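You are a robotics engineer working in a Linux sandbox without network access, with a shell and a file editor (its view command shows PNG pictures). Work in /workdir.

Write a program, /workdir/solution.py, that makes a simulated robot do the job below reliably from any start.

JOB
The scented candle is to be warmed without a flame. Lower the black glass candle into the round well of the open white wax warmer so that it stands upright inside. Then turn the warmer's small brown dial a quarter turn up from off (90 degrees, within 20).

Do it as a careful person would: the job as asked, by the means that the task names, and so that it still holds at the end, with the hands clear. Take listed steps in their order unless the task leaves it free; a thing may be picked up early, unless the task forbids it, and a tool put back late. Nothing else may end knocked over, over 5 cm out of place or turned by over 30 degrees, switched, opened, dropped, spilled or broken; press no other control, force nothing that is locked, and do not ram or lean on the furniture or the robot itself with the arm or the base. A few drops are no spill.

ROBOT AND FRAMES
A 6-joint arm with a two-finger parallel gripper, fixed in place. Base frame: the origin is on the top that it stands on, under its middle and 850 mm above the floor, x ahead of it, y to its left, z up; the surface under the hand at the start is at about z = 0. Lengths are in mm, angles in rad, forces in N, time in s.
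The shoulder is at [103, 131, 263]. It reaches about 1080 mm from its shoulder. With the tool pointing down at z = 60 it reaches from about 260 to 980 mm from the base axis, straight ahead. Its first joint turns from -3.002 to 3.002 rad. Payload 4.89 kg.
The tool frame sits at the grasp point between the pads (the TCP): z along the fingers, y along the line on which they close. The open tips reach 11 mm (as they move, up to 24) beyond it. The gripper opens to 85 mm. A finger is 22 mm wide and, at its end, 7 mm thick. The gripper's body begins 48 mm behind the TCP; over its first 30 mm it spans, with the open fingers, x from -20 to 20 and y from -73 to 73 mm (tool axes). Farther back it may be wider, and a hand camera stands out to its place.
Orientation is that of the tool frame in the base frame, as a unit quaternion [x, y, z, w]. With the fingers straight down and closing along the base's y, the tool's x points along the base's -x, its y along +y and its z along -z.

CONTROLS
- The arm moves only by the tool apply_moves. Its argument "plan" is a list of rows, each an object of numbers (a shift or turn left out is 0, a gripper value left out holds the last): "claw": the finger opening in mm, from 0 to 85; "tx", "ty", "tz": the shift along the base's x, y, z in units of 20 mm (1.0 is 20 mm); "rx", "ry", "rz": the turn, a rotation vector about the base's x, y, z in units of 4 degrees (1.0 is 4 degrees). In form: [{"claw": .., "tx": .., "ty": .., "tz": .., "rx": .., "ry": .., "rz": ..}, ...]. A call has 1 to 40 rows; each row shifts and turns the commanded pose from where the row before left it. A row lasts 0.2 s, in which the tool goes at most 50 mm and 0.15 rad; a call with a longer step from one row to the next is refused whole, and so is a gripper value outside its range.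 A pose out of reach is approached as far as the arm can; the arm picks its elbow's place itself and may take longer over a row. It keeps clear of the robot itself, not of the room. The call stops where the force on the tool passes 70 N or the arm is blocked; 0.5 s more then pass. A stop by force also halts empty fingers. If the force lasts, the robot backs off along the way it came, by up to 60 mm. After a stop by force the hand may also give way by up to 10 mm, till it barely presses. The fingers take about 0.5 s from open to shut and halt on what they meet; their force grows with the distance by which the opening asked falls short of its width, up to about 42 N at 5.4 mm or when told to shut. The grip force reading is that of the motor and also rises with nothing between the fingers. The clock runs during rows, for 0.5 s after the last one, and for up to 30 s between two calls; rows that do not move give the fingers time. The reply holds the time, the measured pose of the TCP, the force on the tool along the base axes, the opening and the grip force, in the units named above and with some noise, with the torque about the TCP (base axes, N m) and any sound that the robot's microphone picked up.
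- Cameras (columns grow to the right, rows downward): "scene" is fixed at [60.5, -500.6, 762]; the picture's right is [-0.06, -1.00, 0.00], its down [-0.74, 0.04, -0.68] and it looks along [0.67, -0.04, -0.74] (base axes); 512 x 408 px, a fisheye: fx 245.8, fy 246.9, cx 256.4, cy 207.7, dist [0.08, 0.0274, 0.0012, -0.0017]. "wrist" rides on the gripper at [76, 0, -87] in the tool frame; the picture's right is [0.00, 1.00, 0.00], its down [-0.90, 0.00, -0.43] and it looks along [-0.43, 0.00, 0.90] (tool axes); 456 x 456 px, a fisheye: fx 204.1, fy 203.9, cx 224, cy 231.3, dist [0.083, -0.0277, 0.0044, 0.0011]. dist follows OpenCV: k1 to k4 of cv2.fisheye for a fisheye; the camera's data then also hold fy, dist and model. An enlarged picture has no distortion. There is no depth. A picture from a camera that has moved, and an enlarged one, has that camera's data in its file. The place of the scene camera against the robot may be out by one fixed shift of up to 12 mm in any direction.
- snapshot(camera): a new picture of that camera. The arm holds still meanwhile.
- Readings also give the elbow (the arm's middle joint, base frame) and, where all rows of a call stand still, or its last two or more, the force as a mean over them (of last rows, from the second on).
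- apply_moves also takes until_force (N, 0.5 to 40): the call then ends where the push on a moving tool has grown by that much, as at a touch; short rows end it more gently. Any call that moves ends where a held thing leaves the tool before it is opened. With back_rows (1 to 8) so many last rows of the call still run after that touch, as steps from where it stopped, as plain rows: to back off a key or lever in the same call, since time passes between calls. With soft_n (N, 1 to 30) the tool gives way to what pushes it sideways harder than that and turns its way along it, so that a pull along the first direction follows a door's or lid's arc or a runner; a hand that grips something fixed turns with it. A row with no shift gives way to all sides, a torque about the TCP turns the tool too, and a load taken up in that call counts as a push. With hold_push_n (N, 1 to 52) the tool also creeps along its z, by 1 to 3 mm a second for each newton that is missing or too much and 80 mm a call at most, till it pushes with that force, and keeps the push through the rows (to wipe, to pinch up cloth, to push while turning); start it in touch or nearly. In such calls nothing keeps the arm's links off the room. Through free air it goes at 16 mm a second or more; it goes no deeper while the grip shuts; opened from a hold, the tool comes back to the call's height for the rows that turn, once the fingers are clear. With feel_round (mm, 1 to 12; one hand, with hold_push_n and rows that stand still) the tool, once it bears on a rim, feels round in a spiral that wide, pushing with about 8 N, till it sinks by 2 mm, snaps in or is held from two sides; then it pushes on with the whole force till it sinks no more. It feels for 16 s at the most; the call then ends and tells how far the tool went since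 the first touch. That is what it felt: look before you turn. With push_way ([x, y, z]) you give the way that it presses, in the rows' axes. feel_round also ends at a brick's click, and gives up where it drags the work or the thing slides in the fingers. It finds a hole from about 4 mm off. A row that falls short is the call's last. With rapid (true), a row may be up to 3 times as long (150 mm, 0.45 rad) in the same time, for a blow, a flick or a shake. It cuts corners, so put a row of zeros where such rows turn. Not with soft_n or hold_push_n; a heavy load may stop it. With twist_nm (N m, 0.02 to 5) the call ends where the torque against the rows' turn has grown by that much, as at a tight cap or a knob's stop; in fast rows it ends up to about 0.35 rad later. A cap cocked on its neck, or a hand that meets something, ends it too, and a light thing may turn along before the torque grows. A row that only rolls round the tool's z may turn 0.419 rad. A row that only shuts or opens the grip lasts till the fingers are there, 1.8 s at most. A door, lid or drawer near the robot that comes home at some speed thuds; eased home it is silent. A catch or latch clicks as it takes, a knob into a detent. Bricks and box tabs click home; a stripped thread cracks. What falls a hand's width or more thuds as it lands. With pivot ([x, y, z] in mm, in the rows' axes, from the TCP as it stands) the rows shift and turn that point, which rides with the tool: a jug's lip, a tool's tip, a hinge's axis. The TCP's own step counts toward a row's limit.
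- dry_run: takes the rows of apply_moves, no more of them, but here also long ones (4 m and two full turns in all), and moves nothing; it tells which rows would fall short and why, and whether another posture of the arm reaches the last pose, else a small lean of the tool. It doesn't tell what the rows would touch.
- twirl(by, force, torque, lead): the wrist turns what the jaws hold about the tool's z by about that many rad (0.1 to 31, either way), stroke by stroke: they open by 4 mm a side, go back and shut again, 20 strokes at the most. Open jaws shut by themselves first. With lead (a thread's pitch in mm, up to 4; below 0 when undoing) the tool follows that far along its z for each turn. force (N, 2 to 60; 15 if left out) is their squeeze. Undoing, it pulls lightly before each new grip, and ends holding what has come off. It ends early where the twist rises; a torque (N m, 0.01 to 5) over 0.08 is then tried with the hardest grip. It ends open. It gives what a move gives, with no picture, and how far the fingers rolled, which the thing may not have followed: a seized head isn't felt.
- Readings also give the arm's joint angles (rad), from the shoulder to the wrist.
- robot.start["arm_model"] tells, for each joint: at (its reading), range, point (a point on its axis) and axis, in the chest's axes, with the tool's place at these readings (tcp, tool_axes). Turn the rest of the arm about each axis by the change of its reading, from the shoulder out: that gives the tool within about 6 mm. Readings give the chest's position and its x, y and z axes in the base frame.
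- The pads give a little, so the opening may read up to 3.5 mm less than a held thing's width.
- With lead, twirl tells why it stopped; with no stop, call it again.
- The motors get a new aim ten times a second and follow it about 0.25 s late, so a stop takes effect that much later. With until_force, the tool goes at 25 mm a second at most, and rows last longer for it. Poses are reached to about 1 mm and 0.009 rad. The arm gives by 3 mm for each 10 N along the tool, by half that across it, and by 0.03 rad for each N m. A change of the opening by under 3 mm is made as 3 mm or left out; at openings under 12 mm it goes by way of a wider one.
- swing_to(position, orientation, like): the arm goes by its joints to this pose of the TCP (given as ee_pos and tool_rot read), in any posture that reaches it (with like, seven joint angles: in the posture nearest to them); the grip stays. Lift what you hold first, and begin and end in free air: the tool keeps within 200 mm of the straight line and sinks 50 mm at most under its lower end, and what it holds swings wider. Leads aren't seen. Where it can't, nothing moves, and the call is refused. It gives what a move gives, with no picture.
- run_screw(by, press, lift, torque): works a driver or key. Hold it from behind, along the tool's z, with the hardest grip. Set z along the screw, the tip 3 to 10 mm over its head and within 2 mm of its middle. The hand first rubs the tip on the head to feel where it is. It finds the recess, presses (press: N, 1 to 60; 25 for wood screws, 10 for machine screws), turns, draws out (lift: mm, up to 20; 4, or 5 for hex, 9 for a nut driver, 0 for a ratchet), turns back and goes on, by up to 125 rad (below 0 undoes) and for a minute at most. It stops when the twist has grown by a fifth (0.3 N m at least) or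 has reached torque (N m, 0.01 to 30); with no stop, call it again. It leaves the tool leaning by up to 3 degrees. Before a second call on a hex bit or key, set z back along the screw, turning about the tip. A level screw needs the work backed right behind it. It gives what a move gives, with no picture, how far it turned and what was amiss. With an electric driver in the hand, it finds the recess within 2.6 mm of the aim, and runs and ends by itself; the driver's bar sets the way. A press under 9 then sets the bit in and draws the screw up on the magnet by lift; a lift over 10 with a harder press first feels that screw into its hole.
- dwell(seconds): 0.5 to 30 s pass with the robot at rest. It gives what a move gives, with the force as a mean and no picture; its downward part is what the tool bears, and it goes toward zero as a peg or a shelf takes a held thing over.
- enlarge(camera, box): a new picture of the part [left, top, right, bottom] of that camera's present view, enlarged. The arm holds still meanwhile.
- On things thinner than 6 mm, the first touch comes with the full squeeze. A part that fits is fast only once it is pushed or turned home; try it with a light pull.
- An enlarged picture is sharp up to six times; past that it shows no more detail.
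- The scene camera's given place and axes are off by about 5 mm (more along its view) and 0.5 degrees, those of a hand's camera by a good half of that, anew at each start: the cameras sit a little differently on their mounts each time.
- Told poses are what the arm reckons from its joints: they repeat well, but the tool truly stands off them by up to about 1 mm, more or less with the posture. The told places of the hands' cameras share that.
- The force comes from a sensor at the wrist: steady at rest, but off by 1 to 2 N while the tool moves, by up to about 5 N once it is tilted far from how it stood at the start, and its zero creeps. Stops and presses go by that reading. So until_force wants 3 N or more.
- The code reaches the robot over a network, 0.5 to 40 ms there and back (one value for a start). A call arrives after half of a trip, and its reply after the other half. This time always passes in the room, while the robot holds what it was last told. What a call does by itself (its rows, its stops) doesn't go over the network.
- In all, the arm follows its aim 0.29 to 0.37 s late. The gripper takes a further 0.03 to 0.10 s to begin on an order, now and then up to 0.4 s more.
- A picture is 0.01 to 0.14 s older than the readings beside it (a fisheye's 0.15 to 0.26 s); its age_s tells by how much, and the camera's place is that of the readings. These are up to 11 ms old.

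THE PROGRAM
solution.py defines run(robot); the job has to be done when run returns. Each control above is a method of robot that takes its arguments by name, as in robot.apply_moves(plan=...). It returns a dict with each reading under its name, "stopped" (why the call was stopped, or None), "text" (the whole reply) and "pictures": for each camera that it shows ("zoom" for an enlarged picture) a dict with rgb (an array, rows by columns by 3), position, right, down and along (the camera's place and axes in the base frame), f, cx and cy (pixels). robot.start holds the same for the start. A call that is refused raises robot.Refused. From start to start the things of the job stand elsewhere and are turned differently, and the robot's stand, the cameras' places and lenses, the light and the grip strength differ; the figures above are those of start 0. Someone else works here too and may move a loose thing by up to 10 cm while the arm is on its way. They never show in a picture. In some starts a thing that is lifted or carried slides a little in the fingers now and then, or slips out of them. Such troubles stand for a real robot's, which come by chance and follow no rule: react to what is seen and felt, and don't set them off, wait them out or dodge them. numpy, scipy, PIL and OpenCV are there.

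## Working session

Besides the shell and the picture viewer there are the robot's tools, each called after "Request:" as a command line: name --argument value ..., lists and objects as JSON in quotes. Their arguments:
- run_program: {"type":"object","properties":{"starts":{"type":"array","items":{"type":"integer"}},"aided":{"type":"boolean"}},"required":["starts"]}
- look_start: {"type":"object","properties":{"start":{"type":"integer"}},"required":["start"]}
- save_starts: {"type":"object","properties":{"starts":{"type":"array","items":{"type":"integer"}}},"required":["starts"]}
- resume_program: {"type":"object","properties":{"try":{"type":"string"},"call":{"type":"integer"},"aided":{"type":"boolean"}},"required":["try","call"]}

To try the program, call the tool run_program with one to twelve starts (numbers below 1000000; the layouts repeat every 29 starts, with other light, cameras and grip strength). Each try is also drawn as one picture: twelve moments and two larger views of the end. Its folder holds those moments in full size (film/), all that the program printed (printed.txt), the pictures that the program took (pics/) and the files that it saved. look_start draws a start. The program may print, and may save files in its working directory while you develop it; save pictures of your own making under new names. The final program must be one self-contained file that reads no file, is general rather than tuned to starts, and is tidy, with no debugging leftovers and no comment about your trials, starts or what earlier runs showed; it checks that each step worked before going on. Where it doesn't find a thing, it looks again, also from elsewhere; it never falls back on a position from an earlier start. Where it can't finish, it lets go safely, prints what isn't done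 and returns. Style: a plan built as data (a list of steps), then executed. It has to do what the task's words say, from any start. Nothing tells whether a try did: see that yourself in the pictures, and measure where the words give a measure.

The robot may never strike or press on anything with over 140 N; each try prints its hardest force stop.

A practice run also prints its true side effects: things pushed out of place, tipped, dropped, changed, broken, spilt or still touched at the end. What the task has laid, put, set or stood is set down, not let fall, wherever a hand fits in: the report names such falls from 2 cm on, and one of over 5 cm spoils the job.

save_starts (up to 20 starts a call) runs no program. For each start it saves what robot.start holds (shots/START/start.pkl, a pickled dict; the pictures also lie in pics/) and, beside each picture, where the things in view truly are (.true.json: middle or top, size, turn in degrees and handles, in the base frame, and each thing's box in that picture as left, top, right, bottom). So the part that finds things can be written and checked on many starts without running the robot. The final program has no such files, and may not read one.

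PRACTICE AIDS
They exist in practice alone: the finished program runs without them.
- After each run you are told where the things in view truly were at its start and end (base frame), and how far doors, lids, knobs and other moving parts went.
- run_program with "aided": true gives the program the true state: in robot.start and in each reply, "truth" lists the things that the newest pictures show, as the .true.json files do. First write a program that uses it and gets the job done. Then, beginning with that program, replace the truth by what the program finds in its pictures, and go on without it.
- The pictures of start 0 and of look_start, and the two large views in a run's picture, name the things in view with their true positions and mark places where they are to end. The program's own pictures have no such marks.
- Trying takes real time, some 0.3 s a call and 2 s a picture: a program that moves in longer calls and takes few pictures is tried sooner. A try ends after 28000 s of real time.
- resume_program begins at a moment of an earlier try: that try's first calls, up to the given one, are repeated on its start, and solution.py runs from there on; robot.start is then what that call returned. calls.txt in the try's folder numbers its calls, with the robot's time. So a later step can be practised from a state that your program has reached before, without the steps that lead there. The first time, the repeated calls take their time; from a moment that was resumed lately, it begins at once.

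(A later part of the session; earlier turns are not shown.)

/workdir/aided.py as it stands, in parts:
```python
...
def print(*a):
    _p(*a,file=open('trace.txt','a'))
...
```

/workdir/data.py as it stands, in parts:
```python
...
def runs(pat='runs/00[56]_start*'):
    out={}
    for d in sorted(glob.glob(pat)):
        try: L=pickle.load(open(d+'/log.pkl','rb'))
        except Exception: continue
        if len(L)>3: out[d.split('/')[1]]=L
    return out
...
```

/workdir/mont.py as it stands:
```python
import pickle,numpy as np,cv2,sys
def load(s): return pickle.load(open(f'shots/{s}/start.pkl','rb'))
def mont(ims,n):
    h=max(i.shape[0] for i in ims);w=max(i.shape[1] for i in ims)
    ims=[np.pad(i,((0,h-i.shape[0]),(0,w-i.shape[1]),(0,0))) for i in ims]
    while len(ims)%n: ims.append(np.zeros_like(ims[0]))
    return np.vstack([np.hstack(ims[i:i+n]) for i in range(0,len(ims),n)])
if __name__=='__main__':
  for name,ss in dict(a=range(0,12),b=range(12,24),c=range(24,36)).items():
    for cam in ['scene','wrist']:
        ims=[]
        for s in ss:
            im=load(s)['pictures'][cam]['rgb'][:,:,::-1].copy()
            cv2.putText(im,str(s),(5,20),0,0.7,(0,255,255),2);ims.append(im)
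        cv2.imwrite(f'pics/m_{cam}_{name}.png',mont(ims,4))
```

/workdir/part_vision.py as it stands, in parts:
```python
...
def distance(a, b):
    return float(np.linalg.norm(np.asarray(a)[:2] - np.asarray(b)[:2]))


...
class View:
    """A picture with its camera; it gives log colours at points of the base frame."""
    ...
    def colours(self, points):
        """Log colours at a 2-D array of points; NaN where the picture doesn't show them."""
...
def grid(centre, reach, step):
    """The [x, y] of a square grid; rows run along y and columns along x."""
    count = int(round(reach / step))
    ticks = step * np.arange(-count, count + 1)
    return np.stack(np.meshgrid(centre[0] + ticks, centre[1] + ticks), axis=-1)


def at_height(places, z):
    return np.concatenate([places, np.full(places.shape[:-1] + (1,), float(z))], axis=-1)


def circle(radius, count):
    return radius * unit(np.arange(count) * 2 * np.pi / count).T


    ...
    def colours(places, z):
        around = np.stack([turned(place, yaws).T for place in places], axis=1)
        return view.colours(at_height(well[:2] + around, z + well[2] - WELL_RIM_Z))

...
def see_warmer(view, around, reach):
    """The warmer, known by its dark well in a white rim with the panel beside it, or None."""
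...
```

```bash
cd /workdir; ls; cat part_vision.py
```

```text
aided.py
data.py
ev.py
geo.py
lib0.py
mdir.py
mont.py
part_vision.py
pics
runs
shots
solution.py
start0
summ.py
"""Stand the scented candle in the wax warmer's well, then turn the dial from off to low.

Everything is found with the wrist camera: a picture is laid out flat on the level plane in which
a feature lies (the candle's rim, the well's rim, the dial's pointer) and searched there for a
shape of known size. Lengths are in mm and angles in rad, in the base frame.
"""
from collections import namedtuple

import cv2
import numpy as np
from scipy.spatial.transform import Rotation

# The things. Places on the warmer are in its own frame: origin in the well, y toward the lid.
CANDLE_RADIUS = 36.0
CANDLE_HEIGHT = 78.0
WELL_RADIUS = 57.3
WELL_RIM_Z = 98.0
WELL_FLOOR_Z = 60.0
DIAL_PLACE = np.array([28.0, -103.0])
DISPLAY_PLACE = np.array([-32.0, -103.0])
PANEL_PLACES = np.array([(-50, -84), (-50, -121), (-25, -121), (0, -121), (0, -103), (0, -86), (50, -121), (50, -84)])
PANEL_Z = 44.0
DIAL_BODY_Z = 62.0
DIAL_TOP_Z = 72.0
RIDGE_WIDTH = 6.0
POINTER_RADIUS = 9.0
QUARTER_TURN = np.pi / 2


def unit(angle):
    return np.array([np.cos(angle), np.sin(angle)])


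def bearing(vector):
    return float(np.arctan2(vector[1], vector[0]))


def wrap(angle):
    return (angle + np.pi) % (2 * np.pi) - np.pi


def turned(vector, angle):
    c, s = np.cos(angle), np.sin(angle)
    return np.array([c * vector[0] - s * vector[1], s * vector[0] + c * vector[1]])


def distance(a, b):
    return float(np.linalg.norm(np.asarray(a)[:2] - np.asarray(b)[:2]))


class Warmer(namedtuple("Warmer", "well yaw")):
    """The middle of the warmer's well and the way its body is turned."""

    @property
    def front(self):
        return self.yaw - np.pi / 2

    @property
    def dial(self):
        return self.well + turned(DIAL_PLACE, self.yaw)


# ---------------------------------------------------------------- seeing

class View:
    """A picture with its camera; it gives log colours at points of the base frame."""

    def __init__(self, picture):
        self.camera = picture
        rgb = cv2.GaussianBlur(np.asarray(picture["rgb"], np.float32), (0, 0), 0.6)
        self.log_rgb = np.log(rgb + 6.0)

    def pixels(self, points):
        cam = self.camera
        rays = np.asarray(points, float) - cam["position"]
        x, y, z = (rays @ np.asarray(cam[axis]) for axis in ("right", "down", "along"))
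        if cam.get("model") == "fisheye":
            off_axis = np.hypot(x, y) + 1e-9
            angle = np.minimum(np.arctan2(off_axis, z), 1.5)
            scale = angle * np.polyval([*cam["dist"][::-1], 1.0], angle ** 2) / off_axis
        else:
            scale = 1.0 / np.maximum(z, 1e-3)
        return cam["cx"] + cam["f"] * x * scale, cam["cy"] + cam.get("fy", cam["f"]) * y * scale

    def colours(self, points):
        """Log colours at a 2-D array of points; NaN where the picture doesn't show them."""
        u, v = self.pixels(points)
        height, width = self.log_rgb.shape[:2]
        colours = cv2.remap(self.log_rgb, u.astype(np.float32), v.astype(np.float32), cv2.INTER_LINEAR)
        hidden = (u < 0) | (v < 0) | (u > width - 1) | (v > height - 1)
        if self.camera.get("model") == "fisheye":
            hidden |= np.hypot(u - self.camera["cx"], v - self.camera["cy"]) > 0.5 * width
        colours[hidden] = np.nan
        return colours


def grid(centre, reach, step):
    """The [x, y] of a square grid; rows run along y and columns along x."""
    count = int(round(reach / step))
    ticks = step * np.arange(-count, count + 1)
    return np.stack(np.meshgrid(centre[0] + ticks, centre[1] + ticks), axis=-1)


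def at_height(places, z):
    return np.concatenate([places, np.full(places.shape[:-1] + (1,), float(z))], axis=-1)


def circle(radius, count):
    return radius * unit(np.arange(count) * 2 * np.pi / count).T


def shifted(plane, offsets, step):
    """A stack of copies of a map, each giving the value that lies at an offset from a cell."""
    size = plane.shape[1::-1]
    return np.stack([cv2.warpAffine(plane, np.float32([[1, 0, -dx / step], [0, 1, -dy / step]]), size,
                                    borderMode=cv2.BORDER_REPLICATE) for dx, dy in offsets])


def evidence(contrast, full):
    """A contrast as a vote between 0 and 1; what is hidden gives none."""
    return np.clip(np.nan_to_num(contrast) / full, 0.0, 1.0)


def best_cell(scores):
    return np.unravel_index(np.argmax(scores), scores.shape)


def fit_rim(view, centre, z, radius):
    """The middle [x, y, z] of the level circle, dark inside and light outside, that fits best."""
    spokes = circle(1.0, 72)
    seen_radius = radius
    for step, cells in ((1.0, 7), (0.25, 4)):
        places = grid(centre, cells * step, step).reshape(-1, 1, 2)
        fits = []
        for trial in seen_radius + step * np.arange(-4, 5):
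            outside, inside = (view.colours(at_height(places + (trial + gap) * spokes, z)).mean(axis=-1)
                               for gap in (1.0, -1.0))
            votes = np.sqrt(np.maximum(np.nan_to_num(np.exp(outside) - np.exp(inside)), 0.0)).sum(axis=1)
            fits.append((votes.max(), trial, places[votes.argmax(), 0]))
        _, seen_radius, centre = max(fits, key=lambda fit: fit[0])
    eye = np.asarray(view.camera["position"])
    return eye + (np.append(centre, z) - eye) * radius / seen_radius


def see_candle(view, around, reach, foot_z=0.0):
    """The middle of an upright candle's rim, known as a black ring round pale wax, or None."""
    step, rim_z = 2.0, foot_z + CANDLE_HEIGHT
    places = grid(around, reach + CANDLE_RADIUS + 10, step)
    grey = view.colours(at_height(places, rim_z)).mean(axis=-1)
    rim = np.min([shifted(grey, circle(CANDLE_RADIUS - inset, 24), step) for inset in (0.0, 2.0, 4.0)], axis=0)
    wax = np.sort(shifted(grey, circle(11.0, 8), step), axis=0)[3]
    outside = shifted(grey, circle(CANDLE_RADIUS + 6, 24), step)
    scores = evidence(wax - rim, 0.8).mean(axis=0) ** 3 * evidence(outside - rim, 0.8).mean(axis=0)
    scores[np.linalg.norm(places - around, axis=-1) > reach] = 0.0
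    cell = best_cell(scores)
    sec=scores[np.linalg.norm(places-places[cell],axis=-1)>40].max()
    return fit_rim(view, places[cell], rim_z, CANDLE_RADIUS), scores[cell], sec


def panel_yaw(view, well):
    """Which way round a well the beige panel lies, with its brown dial and dark display; and how surely."""
    yaws = np.radians(np.arange(360))

    def colours(places, z):
        around = np.stack([turned(place, yaws).T for place in places], axis=1)
        return view.colours(at_height(well[:2] + around, z + well[2] - WELL_RIM_Z))

    panel = colours(PANEL_PLACES, PANEL_Z)
    dial = colours(DIAL_PLACE + circle(8.0, 12), DIAL_BODY_Z)
    display = colours(DISPLAY_PLACE + grid((0, 0), 1, 0.5).reshape(-1, 2) * (17, 7), PANEL_Z)
    rim = np.nan_to_num(colours([(WELL_RADIUS + 4, 0)], WELL_RIM_Z))[:, 0]
    white = rim[rim.sum(axis=1) >= np.median(rim.sum(axis=1))].mean(axis=0)
    plain = np.sort(panel, axis=1)[:, [len(PANEL_PLACES) // 2]]
    cues = (evidence((panel - white) @ (1, 0, -1), 0.08),
            evidence((plain - dial) @ (0, 1, 0), 0.6) * evidence((dial - plain) @ (1, -1, 0), 0.2),
            evidence((plain - display) @ (0, 0, 1), 0.4))
    scores = np.prod([cue.mean(axis=1) for cue in cues], axis=0)
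    near = np.abs(wrap(yaws - yaws[scores.argmax()])) < 0.2
    return bearing(unit(yaws) @ (near * scores ** 2)), scores.max(), scores[np.abs(wrap(yaws - yaws[scores.argmax()])) > 0.3].max()


def see_warmer(view, around, reach):
    """The warmer, known by its dark well in a white rim with the panel beside it, or None."""
    step = 2.0
    places = grid(around, reach + WELL_RADIUS + 6, step)
    grey = view.colours(at_height(places, WELL_RIM_Z)).mean(axis=-1)
    outside, inside = (shifted(grey, circle(WELL_RADIUS + gap, 32), step) for gap in (3.5, -3.5))
    rims = evidence(outside - inside, 0.5).mean(axis=0)
    rims[np.linalg.norm(places - around, axis=-1) > reach] = 0.0
    out=[]
    for _ in range(4):
        cell = best_cell(rims)
        well = fit_rim(view, places[cell], WELL_RIM_Z, WELL_RADIUS)
        yaw, panel, sec = panel_yaw(view, well)
        out.append((rims[cell]*panel,Warmer(well[:2], yaw),rims[cell],panel,sec,well[2]))
        rims[np.linalg.norm(places - places[cell], axis=-1) < 30] = 0.0
    return sorted(out,key=lambda o:-o[0])


def see_pointer(view, dial):
    """The middle of the dial's red pointer and the way it points, or None."""
    step = 0.25
    places = grid(dial, 28.0, step)
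    red, green, blue = np.moveaxis(view.colours(at_height(places, DIAL_TOP_Z)), -1, 0)
    redness = np.nan_to_num(red + blue - 2 * green)
    patch = grid((0.0, 0.0), 6.0, step)
    best = (0.0, None, None)
    for angle in np.radians(np.arange(0, 360, 2)):
        along, across = np.abs(patch @ unit(angle)), np.abs(patch @ unit(angle + np.pi / 2))
        length = np.clip((4.3 - along) / step, 0, 1)
        bar = length * np.clip((1.1 - across) / step, 0, 1)
        flanks = length * np.clip((0.9 - np.abs(across - 2.1)) / step, 0, 1)
        scores = cv2.filter2D(redness, -1, (bar / bar.sum() - flanks / flanks.sum()).astype(np.float32))
        scores[np.linalg.norm(places - dial - POINTER_RADIUS * unit(angle), axis=-1) > 8.0] = 0.0
        cell = best_cell(scores)
        if scores[cell] > best[0]:
            best = (scores[cell], places[cell], angle)
    return best


def open_side(view, candle):
    """The way from the candle that leads away from the things standing near it."""
    step = 2.0
    places = grid(candle, 150.0, step)
    colours = cv2.GaussianBlur(view.colours(at_height(places, 0.0)), (0, 0), 0.7)
    edges = np.hypot(*np.gradient(colours, axis=(0, 1))).max(axis=-1)
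    offsets = places - candle
    span = np.linalg.norm(offsets, axis=-1)
    clutter = evidence(edges - 0.06, 0.08) * ((span > 65) & (span < 150))
    return -np.tensordot(clutter / np.maximum(span, 1) ** 2, offsets, 2)
```

```bash
cd /workdir; cat aided.py; cat lib0.py; cat ev.py; cat data.py; ls runs
```

```text
import numpy as np, cv2, pickle
_p=print
def print(*a):
    _p(*a,file=open('trace.txt','a'))
from scipy.spatial.transform import Rotation as Rot
def down(az):
    c,s=np.cos(az),np.sin(az)
    return Rot.from_matrix(np.array([[c,s,0],[s,-c,0],[0,0,-1.]]).T)
class Arm:
    def __init__(s,robot): s.r=robot; s.last=robot.start
    @property
    def pos(s): return np.array(s.last['ee_pos'],float)
    @property
    def rot(s): return Rot.from_quat(s.last['tool_rot'])
    def go(s,p=None,R=None,claw=None,step=35,ang=0.12,**kw):
        d=np.zeros(3) if p is None else np.array(p,float)-s.pos
        w=np.zeros(3) if R is None else (R*s.rot.inv()).as_rotvec()
        n=int(max(1,np.ceil(np.linalg.norm(d)/step),np.ceil(np.linalg.norm(w)/ang)))
        row=dict(zip(('tx','ty','tz'),map(float,d/n/20)));row.update(zip(('rx','ry','rz'),map(float,np.degrees(w)/n/4)))
        if claw is not None: row['claw']=claw
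        s.last=s.r.apply_moves(plan=[row]*n,**kw)
        print('go',None if p is None else np.round(p,1),'->',s.last['ee_pos'],s.last['force'],s.last['gripper_width'],s.last['gripper_force'],s.last['stopped'])
        return s.last
def run(robot):
    a=Arm(robot)
    T={}
    log=[]
    def upd(r):
        for t in r.get('truth',[]): T[t['name']]=t
    upd(robot.start)
    def snap(tag,zoom=None):
        r=robot.snapshot(camera='wrist'); upd(r)
        log.append(dict(tag=tag,pic=r['pictures']['wrist'],T=dict(T),arm={k:a.last[k] for k in('ee_pos','tool_rot','gripper_width')}))
        if 'scented candle' in T and 'wax pot' in T and 'wax warmer dial' in T: print('  ',tag,'t',a.last['time'],'C',T['scented candle']['centre'],T['scented candle']['tilt'],'P',T['wax pot']['top'],'dial',T['wax warmer dial']['now'])
        if zoom is not None:
            c=r['pictures']['wrist']; d=np.array(zoom)-c['position'];x,y,z=d@c['right'],d@c['down'],d@c['along'];rr=np.hypot(x,y);t=np.arctan2(rr,z)
            u,v=c['cx']+c['f']*t*x/rr,c['cy']+c['f']*t*y/rr; h=c['f']*32/np.linalg.norm(d); h=max(h,38)
            r=robot.enlarge(camera='wrist',box=[int(u-h),int(v-h),int(u+h),int(v+h)])
            log.append(dict(tag=tag+'_zoom',pic=r['pictures']['zoom'],T=dict(T),arm=log[-1]['arm']))
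    try: job(a,T,snap,robot)
    finally: pickle.dump(log,open('log.pkl','wb'))
def job(a,T,snap,robot):
    U=lambda t:np.array([np.cos(t),np.sin(t),0])
    A0=np.radians(225)
    a.go([*a.pos[:2],260])
    a.go([436,-272,260],down(A0)); snap('L2')
    a.go([650,-255,260],down(A0)); snap('L1')
    PP=lambda:np.array(T['wax pot']['top'])
    P=PP(); yaw=np.radians(T['wax pot']['yaw']); DD=lambda:np.array(T['wax warmer dial']['centre'])
    C=lambda:np.array(T['scented candle']['centre'])
    az=(yaw-np.pi/2)%(2*np.pi); f=U(az)
    rel=np.clip((A0-az+np.pi)%(2*np.pi)-np.pi,-np.pi/2,np.pi/2)
    W=P+50*f+170*U(az+rel)
    a.go([*W[:2],260],down(az)); snap('W')
    a.go([*(P+50*f)[:2],215]); snap('near')
    a.go([*W[:2],260])
    a.go([*C()[:2],260],down(A0)); snap('c260')
    a.go([*C()[:2],200]); snap('c200')
    for i in range(5):
        c=C(); a.go([*c[:2],100]); snap('c100')
        if np.linalg.norm(C()-c)<2: break
        a.go([*a.pos[:2],200]); snap('c200b'); a.go([*C()[:2],200])
    a.go([*C()[:2],62],until_force=5); snap('c62')
    a.go(claw=0); snap('grip')
    for p,R,tag in (([*C()[:2],260],None,'lift'),([*W[:2],260],down(az),'Wc'),([*(P+50*f)[:2],215],None,'nearc')):
        if a.go(p,R)['stopped']:
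            _p('STOP',tag);print('STOP',a.last['text']); snap('lost'); robot.dwell(seconds=2); snap('lost2'); a.go(claw=85); snap('lost3'); return
        snap(tag)
    P=PP()
    a.go([*(P)[:2],200],down(az)); snap('over')
    a.go([*(P)[:2],155]); snap('over155')
    a.go([*(P)[:2],110],until_force=5,step=5); snap('set')
    a.go(claw=85); snap('open')
    a.go([*(P)[:2],200]); D=DD(); snap('after',D)
    a.go([*(D)[:2],180]); 
    a.go([*(D)[:2],115],claw=17); snap('dial',D)
    a.go([*(D)[:2],85],until_force=3.5,step=3)
    a.go(claw=0); snap('dgrip',D)
    a.go(None,down(az-np.pi/2),ang=0.08); print(a.last['moment'])
    a.go(claw=16)
    a.go([*(D)[:2],115]); snap('turned',D)
    a.go([*(D)[:2],200]); snap('turned200',D)
import numpy as np, cv2, pickle
from scipy.spatial.transform import Rotation as Rot
def down(az):
    c,s=np.cos(az),np.sin(az)
    return Rot.from_matrix(np.array([[c,s,0],[s,-c,0],[0,0,-1.]]).T)
class Arm:
    def __init__(s,robot): s.r=robot; s.last=robot.start
    @property
    def pos(s): return np.array(s.last['ee_pos'],float)
    @property
    def rot(s): return Rot.from_quat(s.last['tool_rot'])
    def go(s,p=None,R=None,claw=None,step=35,ang=0.12,**kw):
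        d=np.zeros(3) if p is None else np.array(p,float)-s.pos
        w=np.zeros(3) if R is None else (R*s.rot.inv()).as_rotvec()
        n=int(max(1,np.ceil(np.linalg.norm(d)/step),np.ceil(np.linalg.norm(w)/ang)))
        row=dict(zip(('tx','ty','tz'),map(float,d/n/20)));row.update(zip(('rx','ry','rz'),map(float,np.degrees(w)/n/4)))
        if claw is not None: row['claw']=claw
        s.last=s.r.apply_moves(plan=[row]*n,**kw)
        print('go',None if p is None else np.round(p,1),'->',s.last['ee_pos'],s.last['force'],s.last['gripper_width'],s.last['gripper_force'],s.last['stopped'])
        return s.last
from data import *
from part_vision import *
import collections,time
R=runs()
res=collections.defaultdict(list)
np.set_printoptions(precision=2,suppress=True,linewidth=200)
t0=time.time()
for k,L in R.items():
    TT={}
    for e in L[::-1]: TT.update(e['T'])
    for e in L:
        T={**TT,**e['T']};v=View(e['pic']);tag=e['tag'];C=np.array(T['scented candle']['centre']);P=np.array(T['wax pot']['top'])[:2];yaw=np.radians(T['wax pot']['yaw'])
        ee=np.array(e['arm']['ee_pos'])[:2]
        if tag in('L2','L1','c260','c200','c100','c200b','c62','lost2'):
            c,s,sp=see_candle(v,ee,350 if tag[0]=='L' else 130); res['C '+tag].append((distance(c,C),s,sp,c[2]))
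        if tag=='after':
            c,s,sp=see_candle(v,ee,25,60); res['C '+tag].append((distance(c,C),s,sp,c[2]))
        if tag in('L1','L2','W','near','Wc','nearc','over','over155','after'):
            o=see_warmer(v,ee,350 if tag[0] in 'LW' else 160)
            for _,w,r,p,sec,z in o:
                if distance(w.well,P)<15: res['W '+tag].append((distance(w.well,P),r,p,sec,z,np.degrees(wrap(w.yaw-yaw))))
                elif distance(w.well,P)>30: res['W false'].append((r,p,r*p))
        if 0 and tag!='dgrip_zoom':
            D=np.array(T['wax warmer dial']['centre'])[:2]
            s,p,a=see_pointer(v,D); ta=yaw+np.pi/2-np.radians(T['wax warmer dial']['now'])
            res['D '+tag].append((s,np.degrees(wrap(a-ta)),(p-D)@unit(ta),(p-D)@unit(ta+np.pi/2)))
        if 0:
            o=open_side(v,C[:2]); res['open'].append((np.degrees(bearing(o))%360,np.linalg.norm(o),C[:2].sum()/1.414))
for k,v in res.items():
    v=np.array(v)
    if 0 and k in('C L1','open','W L2','W Wc','C c100','C c62'): print(k);print(v.T)
    else: print(k,len(v),'min',v.min(0),'med',np.median(v,0),'max',v.max(0))
print(time.time()-t0)
import pickle,glob,numpy as np,cv2
from mont import mont
def runs(pat='runs/00[56]_start*'):
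    out={}
    for d in sorted(glob.glob(pat)):
        try: L=pickle.load(open(d+'/log.pkl','rb'))
        except Exception: continue
        if len(L)>3: out[d.split('/')[1]]=L
    return out
def show(items,fn,n,scale=1):
    ims=[]
    for lab,im in items:
        im=np.ascontiguousarray(im[:,:,::-1]).astype(np.uint8)
        if scale!=1: im=cv2.resize(im,None,fx=scale,fy=scale,interpolation=cv2.INTER_AREA)
        cv2.putText(im,lab,(3,13),0,0.45,(0,255,255),1); ims.append(im)
    cv2.imwrite(fn,mont(ims,n))
003_start0
004_start0
005_start1
005_start15
005_start17
005_start2
005_start21
005_start26
006_start10
006_start14
006_start19
006_start2
006_start22
006_start23
006_start27
006_start28
006_start3
006_start4
006_start7
006_start8
```

View /workdir/start0/pics/000_wrist.png

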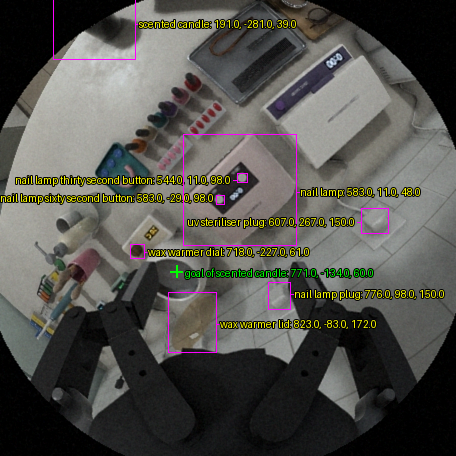

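```bash
cd /workdir; cat runs/006_start14/trace.txt; ls runs/006_start14; cat shots/0/pics/*wrist*.true.json | head -80; python ev.py
```

```text
go [ 490.2 -337.9  260. ] -> [490.2, -337.5, 259.8] [-0.1, -0.2, -0.7] 85.1 0.0 None
go [ 436 -272  260] -> [436.2, -271.7, 259.6] [0.1, 0.0, -0.1] 85.1 0.1 None
   L2 t 3.8 C [308.0, -270.0, 39.0] 0 P [726.0, -126.0, 60.0] dial 0.0
go [ 650 -255  260] -> [649.8, -255.4, 260.7] [0.0, 0.1, -0.7] 85.1 0.1 None
   L1 t 5.9 C [308.0, -270.0, 39.0] 0 P [726.0, -126.0, 60.0] dial 0.0
go [ 581.6 -289.9  260. ] -> [581.3, -290.5, 260.4] [-0.6, 0.0, -0.2] 85.1 0.1 None
   W t 7.1 C [308.0, -270.0, 39.0] 0 P [726.0, -126.0, 60.0] dial 0.0
go [ 701.8 -169.7  215. ] -> [702.9, -169.2, 214.1] [0.3, 0.0, -0.4] 85.1 0.2 None
   near t 9.0 C [308.0, -270.0, 39.0] 0 P [726.0, -126.0, 60.0] dial 0.0
go [ 581.6 -289.9  260. ] -> [581.3, -289.9, 261.3] [0.0, 0.2, 0.4] 85.1 0.1 None
go [ 308. -270.  260.] -> [306.9, -269.5, 258.8] [-0.3, 0.5, -0.4] 85.1 0.1 None
   c260 t 13.1 C [308.0, -270.0, 39.0] 0 P [726.0, -126.0, 60.0] dial 0.0
go [ 308. -270.  200.] -> [308.3, -270.2, 200.0] [-0.4, -0.2, -0.4] 85.1 0.1 None
   c200 t 14.2 C [308.0, -270.0, 39.0] 0 P [726.0, -126.0, 60.0] dial 0.0
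go [ 308. -270.  100.] -> [307.9, -270.2, 100.8] [-0.6, -0.2, -0.5] 85.1 0.1 None
   c100 t 15.5 C [308.0, -270.0, 39.0] 0 P [726.0, -126.0, 60.0] dial 0.0
go [ 308. -270.   62.] -> [308.4, -269.8, 61.7] [-0.5, 0.5, 0.3] 85.1 0.0 None
   c62 t 17.7 C [308.0, -270.0, 39.0] 0 P [726.0, -126.0, 60.0] dial 0.0
go None -> [308.3, -269.6, 61.9] [-0.6, 0.6, 0.1] 71.0 39.0 None
   grip t 19.4 C [309.0, -270.0, 39.0] 0 P [726.0, -126.0, 60.0] dial 0.0
go [ 309. -270.  260.] -> [308.9, -270.0, 226.6] [-0.3, -0.4, -0.5] 0.0 29.6 stopped in row 6: the held thing left the tool; the commanded pose is now the measured one
STOP time: 20.9
ee_pos: [308.9, -270.0, 226.6]
tool_rot: [-0.384, 0.923, -0.005, -0.002]
force: [-0.3, -0.4, -0.5]
moment: [0.07, -0.07, -0.01]
gripper_width: 0.0
gripper_force: 29.6
joint angles: [-1.197, -0.215, 0.0, 2.353, 2.147, 1.573, -1.988]
elbow: [33.1, 87.0, 678.1]
joints allow a turn about the tool's z of: [4.887, -1.047]
chest position: [-0.1, 0.1, 263.1]
chest axes: [[1.0, 0.0, 0.0], [0.0, 1.0, 0.0], [0.0, 0.0, 1.0]]
stopped in row 6: the held thing left the tool; the commanded pose is now the measured one
   lost t 20.9 C [333.0, -295.0, 39.0] 0 P [726.0, -126.0, 60.0] dial 0.0
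   lost2 t 20.9 C [333.0, -295.0, 39.0] 0 P [726.0, -126.0, 60.0] dial 0.0
go None -> [308.9, -270.1, 226.7] [0.5, -0.2, -0.3] 84.7 0.1 None
   lost3 t 25.0 C [333.0, -295.0, 39.0] 0 P [726.0, -126.0, 60.0] dial 0.0
calls.txt
film
film.png
log.pkl
pics
printed.txt
solution.py
trace.txt
{"time_s": 0.0, "things": [{"name": "scented candle", "centre": [191.0, -281.0, 39.0], "size": [72.0, 72.0, 78.0], "yaw": 94.0, "tilt": 0, "foot_top_z": [0.0, 78.0], "box": [53, -7, 135, 59]}, {"name": "wax pot", "top": [771.0, -134.0, 60.0], "size": [95.0, 95.0], "yaw": -45.0}, {"name": "wax warmer dial", "centre": [718.0, -227.0, 61.0], "handles": [[718.0, -227.0, 64.0]], "moves": "turns", "axis": [0.0, 0.0, -1.0], "pivot": [718.0, -227.0, 50.0], "now": 0.0, "shut_open": [0.0, 180.0], "box": [130, 244, 144, 258]}, {"name": "nail lamp sixty second button", "centre": [583.0, -29.0, 98.0], "handles": [[583.0, -29.0, 102.0]], "moves": "slides", "axis": [0.0, 0.0, -1.0], "now": -0.0, "shut_open": [0.0, 4.0], "box": [216, 195, 224, 204]}, {"name": "nail lamp thirty second button", "centre": [544.0, 11.0, 98.0], "handles": [[544.0, 11.0, 102.0]], "moves": "slides", "axis": [0.0, 0.0, -1.0], "now": -0.0, "shut_open": [0.0, 4.0], "box": [237, 173, 247, 182]}, {"name": "day cream jar", "centre": [651.0, 61.0, 624.0], "size": [57.0, 57.0, 48.0], "yaw": -45.0, "tilt": 0, "foot_top_z": [600.0, 648.0]}, {"name": "nail lamp", "centre": [583.0, 11.0, 48.0], "size": [198.0, 140.0, 95.0], "yaw": -45.0, "tilt": 0, "foot_top_z": [0.0, 95.0], "box": [183, 134, 296, 245]}, {"name": "clay mask tube", "centre": [591.0, 101.0, 660.0], "size": [48.0, 32.0, 120.0], "yaw": 141.0, "tilt": 0, "foot_top_z": [600.0, 720.0]}, {"name": "nail lamp plug", "centre": [776.0, 98.0, 150.0], "size": [36.0, 40.0, 43.0], "yaw": -45.0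, "tilt": 90, "foot_top_z": [130.0, 170.0], "box": [268, 282, 290, 309]}, {"name": "night cream jar", "centre": [699.0, 110.0, 624.0], "size": [57.0, 57.0, 48.0], "yaw": -47.0, "tilt": 0, "foot_top_z": [600.0, 648.0]}, {"name": "wax warmer lid", "centre": [823.0, -83.0, 172.0], "handles": [[818.0, -87.0, 251.0]], "moves": "turns", "axis": [-0.71, 0.71, 0.0], "pivot": [821.0, -84.0, 100.0], "now": 88.0, "shut_open": [0.0, 88.0], "box": [168, 292, 216, 352]}, {"name": "toothpaste tube", "centre": [690.0, 5.0, 675.0], "size": [48.0, 32.0, 150.0], "yaw": -50.0, "tilt": 0, "foot_top_z": [600.0, 750.0]}, {"name": "serum bottle", "centre": [722.0, 38.0, 655.0], "size": [32.0, 32.0, 110.0], "yaw": -41.0, "tilt": 0, "foot_top_z": [600.0, 710.0]}, {"name": "cotton buds box", "centre": [536.0, 171.0, 643.0], "size": [80.0, 50.0, 85.0], "yaw": -47.0, "tilt": 0, "foot_top_z": [600.0, 685.0]}, {"name": "uv steriliser plug", "centre": [607.0, 267.0, 150.0], "size": [36.0, 40.0, 43.0], "yaw": -45.0, "tilt": 90, "foot_top_z": [130.0, 170.0], "box": [361, 208, 388, 233]}, {"name": "night cream jar", "centre": [799.0, 19.0, 624.0], "size": [57.0, 57.0, 48.0], "yaw": 132.0, "tilt": 0, "foot_top_z": [600.0, 648.0]}]}C L2 17 min [ 0.39  0.24  0.1  53.51] med [ 3.44  0.8   0.14 74.22] max [ 5.22  0.96  0.18 83.49]
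W false 424 min [0.29 0.   0.  ] med [0.43 0.06 0.03] max [0.69 0.92 0.41]
C L1 17 min [ 0.7   0.13  0.09 46.8 ] med [237.35   0.18   0.14 100.29] max [533.02   0.95   0.19 110.91]
W L1 17 min [ 0.12  0.67  0.77  0.01 92.45 -1.87] med [ 3.61  0.99  0.9   0.05 96.91 -0.75] max [  5.23   1.     1.     0.14 106.4    1.94]
W W 17 min [ 1.26  0.71  0.73  0.01 91.31 -2.51] med [ 3.94  0.87  0.83  0.04 96.91 -0.88] max [  6.99   1.     0.97   0.31 107.41   0.7 ]
W near 17 min [ 0.27  0.97  0.76  0.03 90.63 -1.58] med [ 2.67  1.    0.88  0.06 97.11 -0.55] max [  6.15   1.     0.98   0.51 104.03   0.15]
C c260 17 min [ 0.18  0.81  0.   68.3 ] med [ 2.51  0.9   0.05 74.22] max [ 4.99  0.99  0.13 83.49]
C c200 17 min [ 0.6   0.77  0.02 68.93] med [ 2.86  0.92  0.08 73.56] max [ 5.03  1.    0.25 83.68]
C c100 27 min [ 0.26  0.22  0.07 68.94] med [ 2.64  0.94  0.18 75.69] max [50.35  1.    0.34 91.28]
C c62 17 min [ 0.23  0.3   0.14 70.96] med [ 2.35  0.57  0.31 77.5 ] max [42.16  0.79  0.36 85.55]
W nearc 11 min [  2.39   0.39   0.11   0.03  78.38 -25.03] med [ 4.66  0.47  0.55  0.05 78.53 -0.51] max [ 13.81   0.58   0.68   0.31 112.09   1.04]
W over 14 min [ 0.94  0.63  0.6   0.03 91.16 -3.32] med [  3.25   0.79   0.82   0.08 101.25   0.03] max [  7.38   0.86   0.93   0.4  111.1    1.26]
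W over155 14 min [ 3.01  0.57  0.28  0.04 98.   -3.37] med [  5.05   0.68   0.63   0.15 106.3   -1.  ] max [  8.39   0.74   0.75   0.42 109.58   2.17]
C after 14 min [  1.27   0.61   0.   126.84] med [  3.06   0.7    0.   134.27] max [  6.76   0.8    0.   145.85]
W after 14 min [  2.43   0.79   0.26   0.03 101.25  -3.16] med [  5.19   0.92   0.63   0.08 110.36  -0.56] max [  8.33   1.     0.86   0.32 113.2    1.72]
C c200b 10 min [ 0.15  0.76  0.03 68.87] med [ 2.61  0.85  0.1  76.54] max [ 3.81  0.96  0.23 83.65]
W L2 8 min [   2.58    0.44    0.01    0.01   85.47 -151.46] med [ 5.49  0.73  0.42  0.03 94.7  -0.45] max [ 12.98   0.83   0.86   0.1  101.21   4.83]
W Wc 7 min [ 1.52  0.56  0.83  0.02 92.43 -2.08] med [  3.89   0.83   0.93   0.08 101.21  -1.01] max [  5.27   0.92   0.97   0.26 106.39   0.57]
C lost2 3 min [ 0.97  0.89  0.1  71.03] med [ 1.85  0.92  0.13 72.98] max [ 3.07  0.98  0.22 76.58]
28.1818265914917
```

```bash
cd /workdir; cat > ev2.py <<'EOF'
from data import *
import part_vision as pv
from part_vision import *
import collections
R=runs()
np.set_printoptions(precision=1,suppress=True,linewidth=200)
def fit(view,centre,z,radius,mode,gap=1.0):
    spokes = circle(1.0, 72); seen=radius
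    for step, cells in ((1.0, 7), (0.25, 4)):
        places = grid(centre, cells * step, step).reshape(-1, 1, 2); fits=[]
        for trial in seen + step * np.arange(-4, 5):
            o,i = (view.colours(at_height(places + (trial + g) * spokes, z)).mean(axis=-1) for g in (gap, -gap))
            d=np.exp(o)-np.exp(i) if mode=='exp' else o-i
            votes=np.sqrt(np.maximum(np.nan_to_num(d),0)).sum(axis=1)
            fits.append((votes.max(), trial, places[votes.argmax(), 0]))
        _, seen, centre = max(fits, key=lambda f: f[0])
    eye=np.asarray(view.camera['position'])
    return centre, eye + (np.append(centre, z) - eye) * radius / seen, seen
res=collections.defaultdict(list)
for k,L in R.items():
    TT={}
    for e in L[::-1]: TT.update(e['T'])
    for e in L:
        T={**TT,**e['T']};tag=e['tag']
        if tag not in('L1','W','near','over','after','c260','c200','c100'): continue
        v=View(e['pic']);C=np.array(T['scented candle']['centre'])[:2];P=np.array(T['wax pot']['top'])[:2]
        X,z,r=(C,78,36) if tag[0]=='c' else (P,98,57.3)
        ee=np.array(e['arm']['ee_pos'])[:2]
        if tag=='c100' and distance(ee,C)>5: continue
        from scipy.spatial.transform import Rotation as Ro
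        M=Ro.from_quat(e['arm']['tool_rot']).as_matrix()[:2,:2]
        for mode in('exp','log'):
            a,b,s=fit(v,X,z,r,mode)
            res[tag,mode].append([*(M.T@(a-X)),*(M.T@(b[:2]-X)),s])
for k,v in res.items():
    v=np.array(v);print(k,len(v),'mean',v.mean(0),'sd',v.std(0),'maxfixed %.1f maxfree %.1f'%(np.hypot(v[:,0],v[:,1]).max(),np.hypot(v[:,2],v[:,3]).max()))
# false warmers
for k,L in R.items():
    TT={}
    for e in L[::-1]: TT.update(e['T'])
    for e in L:
        T={**TT,**e['T']};tag=e['tag']
        if tag not in('L1','L2','W','Wc','c260','near','over'): continue
        v=View(e['pic']);P=np.array(T['wax pot']['top'])[:2];ee=np.array(e['arm']['ee_pos'])[:2]
        for s,w,r,p,sec,z in see_warmer(v,ee,350):
            if distance(w.well,P)>15 and s>0.2: print(k,tag,'d %.0f rim %.2f panel %.2f z %.0f'%(distance(w.well,P),r,p,z),w.well)
EOF
python ev2.py
python - <<'EOF'
import pickle,glob,numpy as np
from scipy.spatial.transform import Rotation as R
for i in range(29):
    s=pickle.load(open(f'/workdir/shots/{i}/start.pkl','rb'))
    M=R.from_quat(s['tool_rot']).as_matrix()
    print(i,np.round(s['ee_pos']),round(np.degrees(np.arctan2(M[1,0],M[0,0]))%360),round(float(M[2,2]),4),s['joint angles'][6],end=' | ')
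print(s.keys()); print(s['arm_model'])
EOF
```

```text
('L1', 'exp') 17 mean [ 1.9 -1.7  2.  -1.7 57.3] sd [2.7 1.5 2.4 1.4 0.9] maxfixed 6.7 maxfree 5.3
('L1', 'log') 17 mean [ 2.1 -1.7 -1.7 -2.  56.4] sd [2.7 1.5 2.3 1.3 0.8] maxfixed 6.5 maxfree 7.0
('W', 'exp') 17 mean [ 3.1 -1.6  2.5 -1.5 57.3] sd [3.  2.2 2.  1.7 1. ] maxfixed 8.6 maxfree 6.8
('W', 'log') 17 mean [ 3.3 -1.6 -0.2 -1.  56.6] sd [2.9 2.2 2.2 1.3 1. ] maxfixed 8.7 maxfree 5.4
('near', 'exp') 17 mean [ 1.9 -0.7  1.5 -0.7 57.1] sd [2.  1.5 2.1 1.5 1. ] maxfixed 5.2 maxfree 6.2
('near', 'log') 17 mean [ 1.8 -0.7 -0.1 -0.7 56.4] sd [2.  1.5 2.2 1.6 1. ] maxfixed 5.1 maxfree 5.3
('c260', 'exp') 17 mean [ 2.3 -0.4  1.4 -0.4 35.6] sd [1.7 1.5 2.1 1.5 0.5] maxfixed 4.9 maxfree 4.9
('c260', 'log') 17 mean [ 2.1 -0.3 -0.  -0.3 35. ] sd [1.7 1.4 2.3 1.5 0.5] maxfixed 4.8 maxfree 4.8
('c200', 'exp') 17 mean [ 1.4 -1.2  0.2 -1.2 35.4] sd [1.6 1.4 2.2 1.4 0.7] maxfixed 4.2 maxfree 5.0
('c200', 'log') 17 mean [ 1.3 -1.1 -1.1 -1.2 34.9] sd [1.6 1.4 2.2 1.4 0.7] maxfixed 4.2 maxfree 5.8
('c100', 'exp') 17 mean [ 1.7 -1.   0.1 -1.  35.2] sd [2.1 1.1 1.9 1.2 1.3] maxfixed 5.4 maxfree 3.5
('c100', 'log') 17 mean [ 1.8 -1.  -0.6 -1.  34.9] sd [2.1 1.1 1.9 1.2 1.3] maxfixed 5.6 maxfree 4.2
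('over', 'exp') 14 mean [-0.6 -1.7  0.7 -1.6 58.3] sd [2.1 1.6 2.8 1.5 2. ] maxfixed 7.8 maxfree 7.3
('over', 'log') 14 mean [-0.  -0.8 -1.  -0.8 56.6] sd [1.8 1.  2.3 1.  1.3] maxfixed 4.6 maxfree 5.0
('after', 'exp') 14 mean [-0.4 -0.9  4.3 -0.8 61. ] sd [2.5 2.2 1.9 2.  1.3] maxfixed 7.0 maxfree 8.3
('after', 'log') 14 mean [-0.4 -0.8  0.6 -0.8 58.1] sd [2.3 1.7 2.3 1.6 2.3] maxfixed 7.1 maxfree 4.6
005_start26 L2 d 30 rim 0.38 panel 0.92 z 75 [ 801.  -173.9]
006_start23 W d 331 rim 0.44 panel 0.54 z 100 [ 745.5 -522.9]
006_start27 L2 d 32 rim 0.49 panel 0.84 z 84 [ 798.3 -176.4]
006_start27 over d 129 rim 0.48 panel 0.49 z 108 [ 838.9 -300.2]
0 [556. -22. 361.] 180 -1.0 -0.316 | 1 [ 345. -422.  334.] 180 -1.0 -1.244 | 2 [534.  33. 370.] 180 -1.0 -0.218 | 3 [ 443. -202.  343.] 180 -1.0 -0.799 | 4 [ 625. -163.  370.] 180 -1.0 -0.515 | 5 [355. 156. 346.] 180 -1.0 0.073 | 6 [474.   3. 414.] 180 -1.0 -0.325 | 7 [362. 139. 332.] 180 -1.0 0.016 | 8 [ 573. -254.  422.] 180 -1.0 -0.696 | 9 [614. -36. 325.] 180 -1.0 -0.311 | 10 [ 268. -521.  395.] 180 -1.0 -1.433 | 11 [ 499. -391.  401.] 180 -1.0 -0.96 | 12 [ 494. -358.  386.] 180 -1.0 -0.93 | 13 [ 226. -577.  390.] 180 -1.0 -1.517 | 14 [ 490. -338.  418.] 180 -1.0 -0.913 | 15 [ 404. -490.  337.] 180 -1.0 -1.185 | 16 [ 477. -408.  318.] 180 -1.0 -1.007 | 17 [369. 119. 354.] 180 -1.0 -0.054 | 18 [361. 144. 355.] 180 -1.0 0.033 | 19 [ 434. -398.  359.] 180 -1.0 -1.063 | 20 [361. 145. 400.] 180 -1.0 0.035 | 21 [606. -72. 387.] 180 -1.0 -0.379 | 22 [ 439. -289.  363.] 180 -1.0 -0.935 | 23 [368. 125. 332.] 180 -1.0 -0.03 | 24 [ 554. -146.  328.] 180 -1.0 -0.55 | 25 [529.  -4. 355.] 180 -1.0 -0.3 | 26 [ 556. -135.  390.] 180 -1.0 -0.531 | 27 [ 367. -450.  368.] 180 -1.0 -1.22 | 28 [ 421. -154.  315.] 180 -1.0 -0.752 | dict_keys(['stopped',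 'text', 'time', 'ee_pos', 'tool_rot', 'force', 'moment', 'gripper_width', 'gripper_force', 'joint angles', 'elbow', 'chest position', 'chest axes', 'pictures', 'arm_model'])
{'at': [-0.75224, -0.24976, 0.0, 2.12564, 1.87518, 1.57115, -0.75189], 'range': [[-2.96706, 2.96706], [-1.65806, 1.95477], [0.0, 0.0], [0.03491, 2.86234], [-1.15192, 4.76475], [-2.96706, 2.96706], [-3.05433, 3.05433]], 'point': [[60.0, 0.0, 0.0], [154.3, 100.8, 0.0], [154.3, 100.8, 0.0], [-11.9, 76.9, 411.9], [261.1, -178.6, 294.1], [347.9, -85.9, 294.1], [420.8, -154.2, 194.0]], 'axis': [[0.0, 0.0, 1.0], [0.6833, 0.7302, 0.0], [0.0, 0.0, 0.0], [0.6833, 0.7302, 0.0], [-0.6833, -0.7302, 0.0], [-0.7302, 0.6833, 0.0007], [-0.0007, 0.0003, -1.0]], 'slides': [False, False, False, False, False, False, False], 'tcp': [420.7, -154.1, 52.0], 'tool_axes': [[-1.0, 0.0003, 0.0007], [0.0003, 1.0, 0.0003], [-0.0007, 0.0003, -1.0]]}
```

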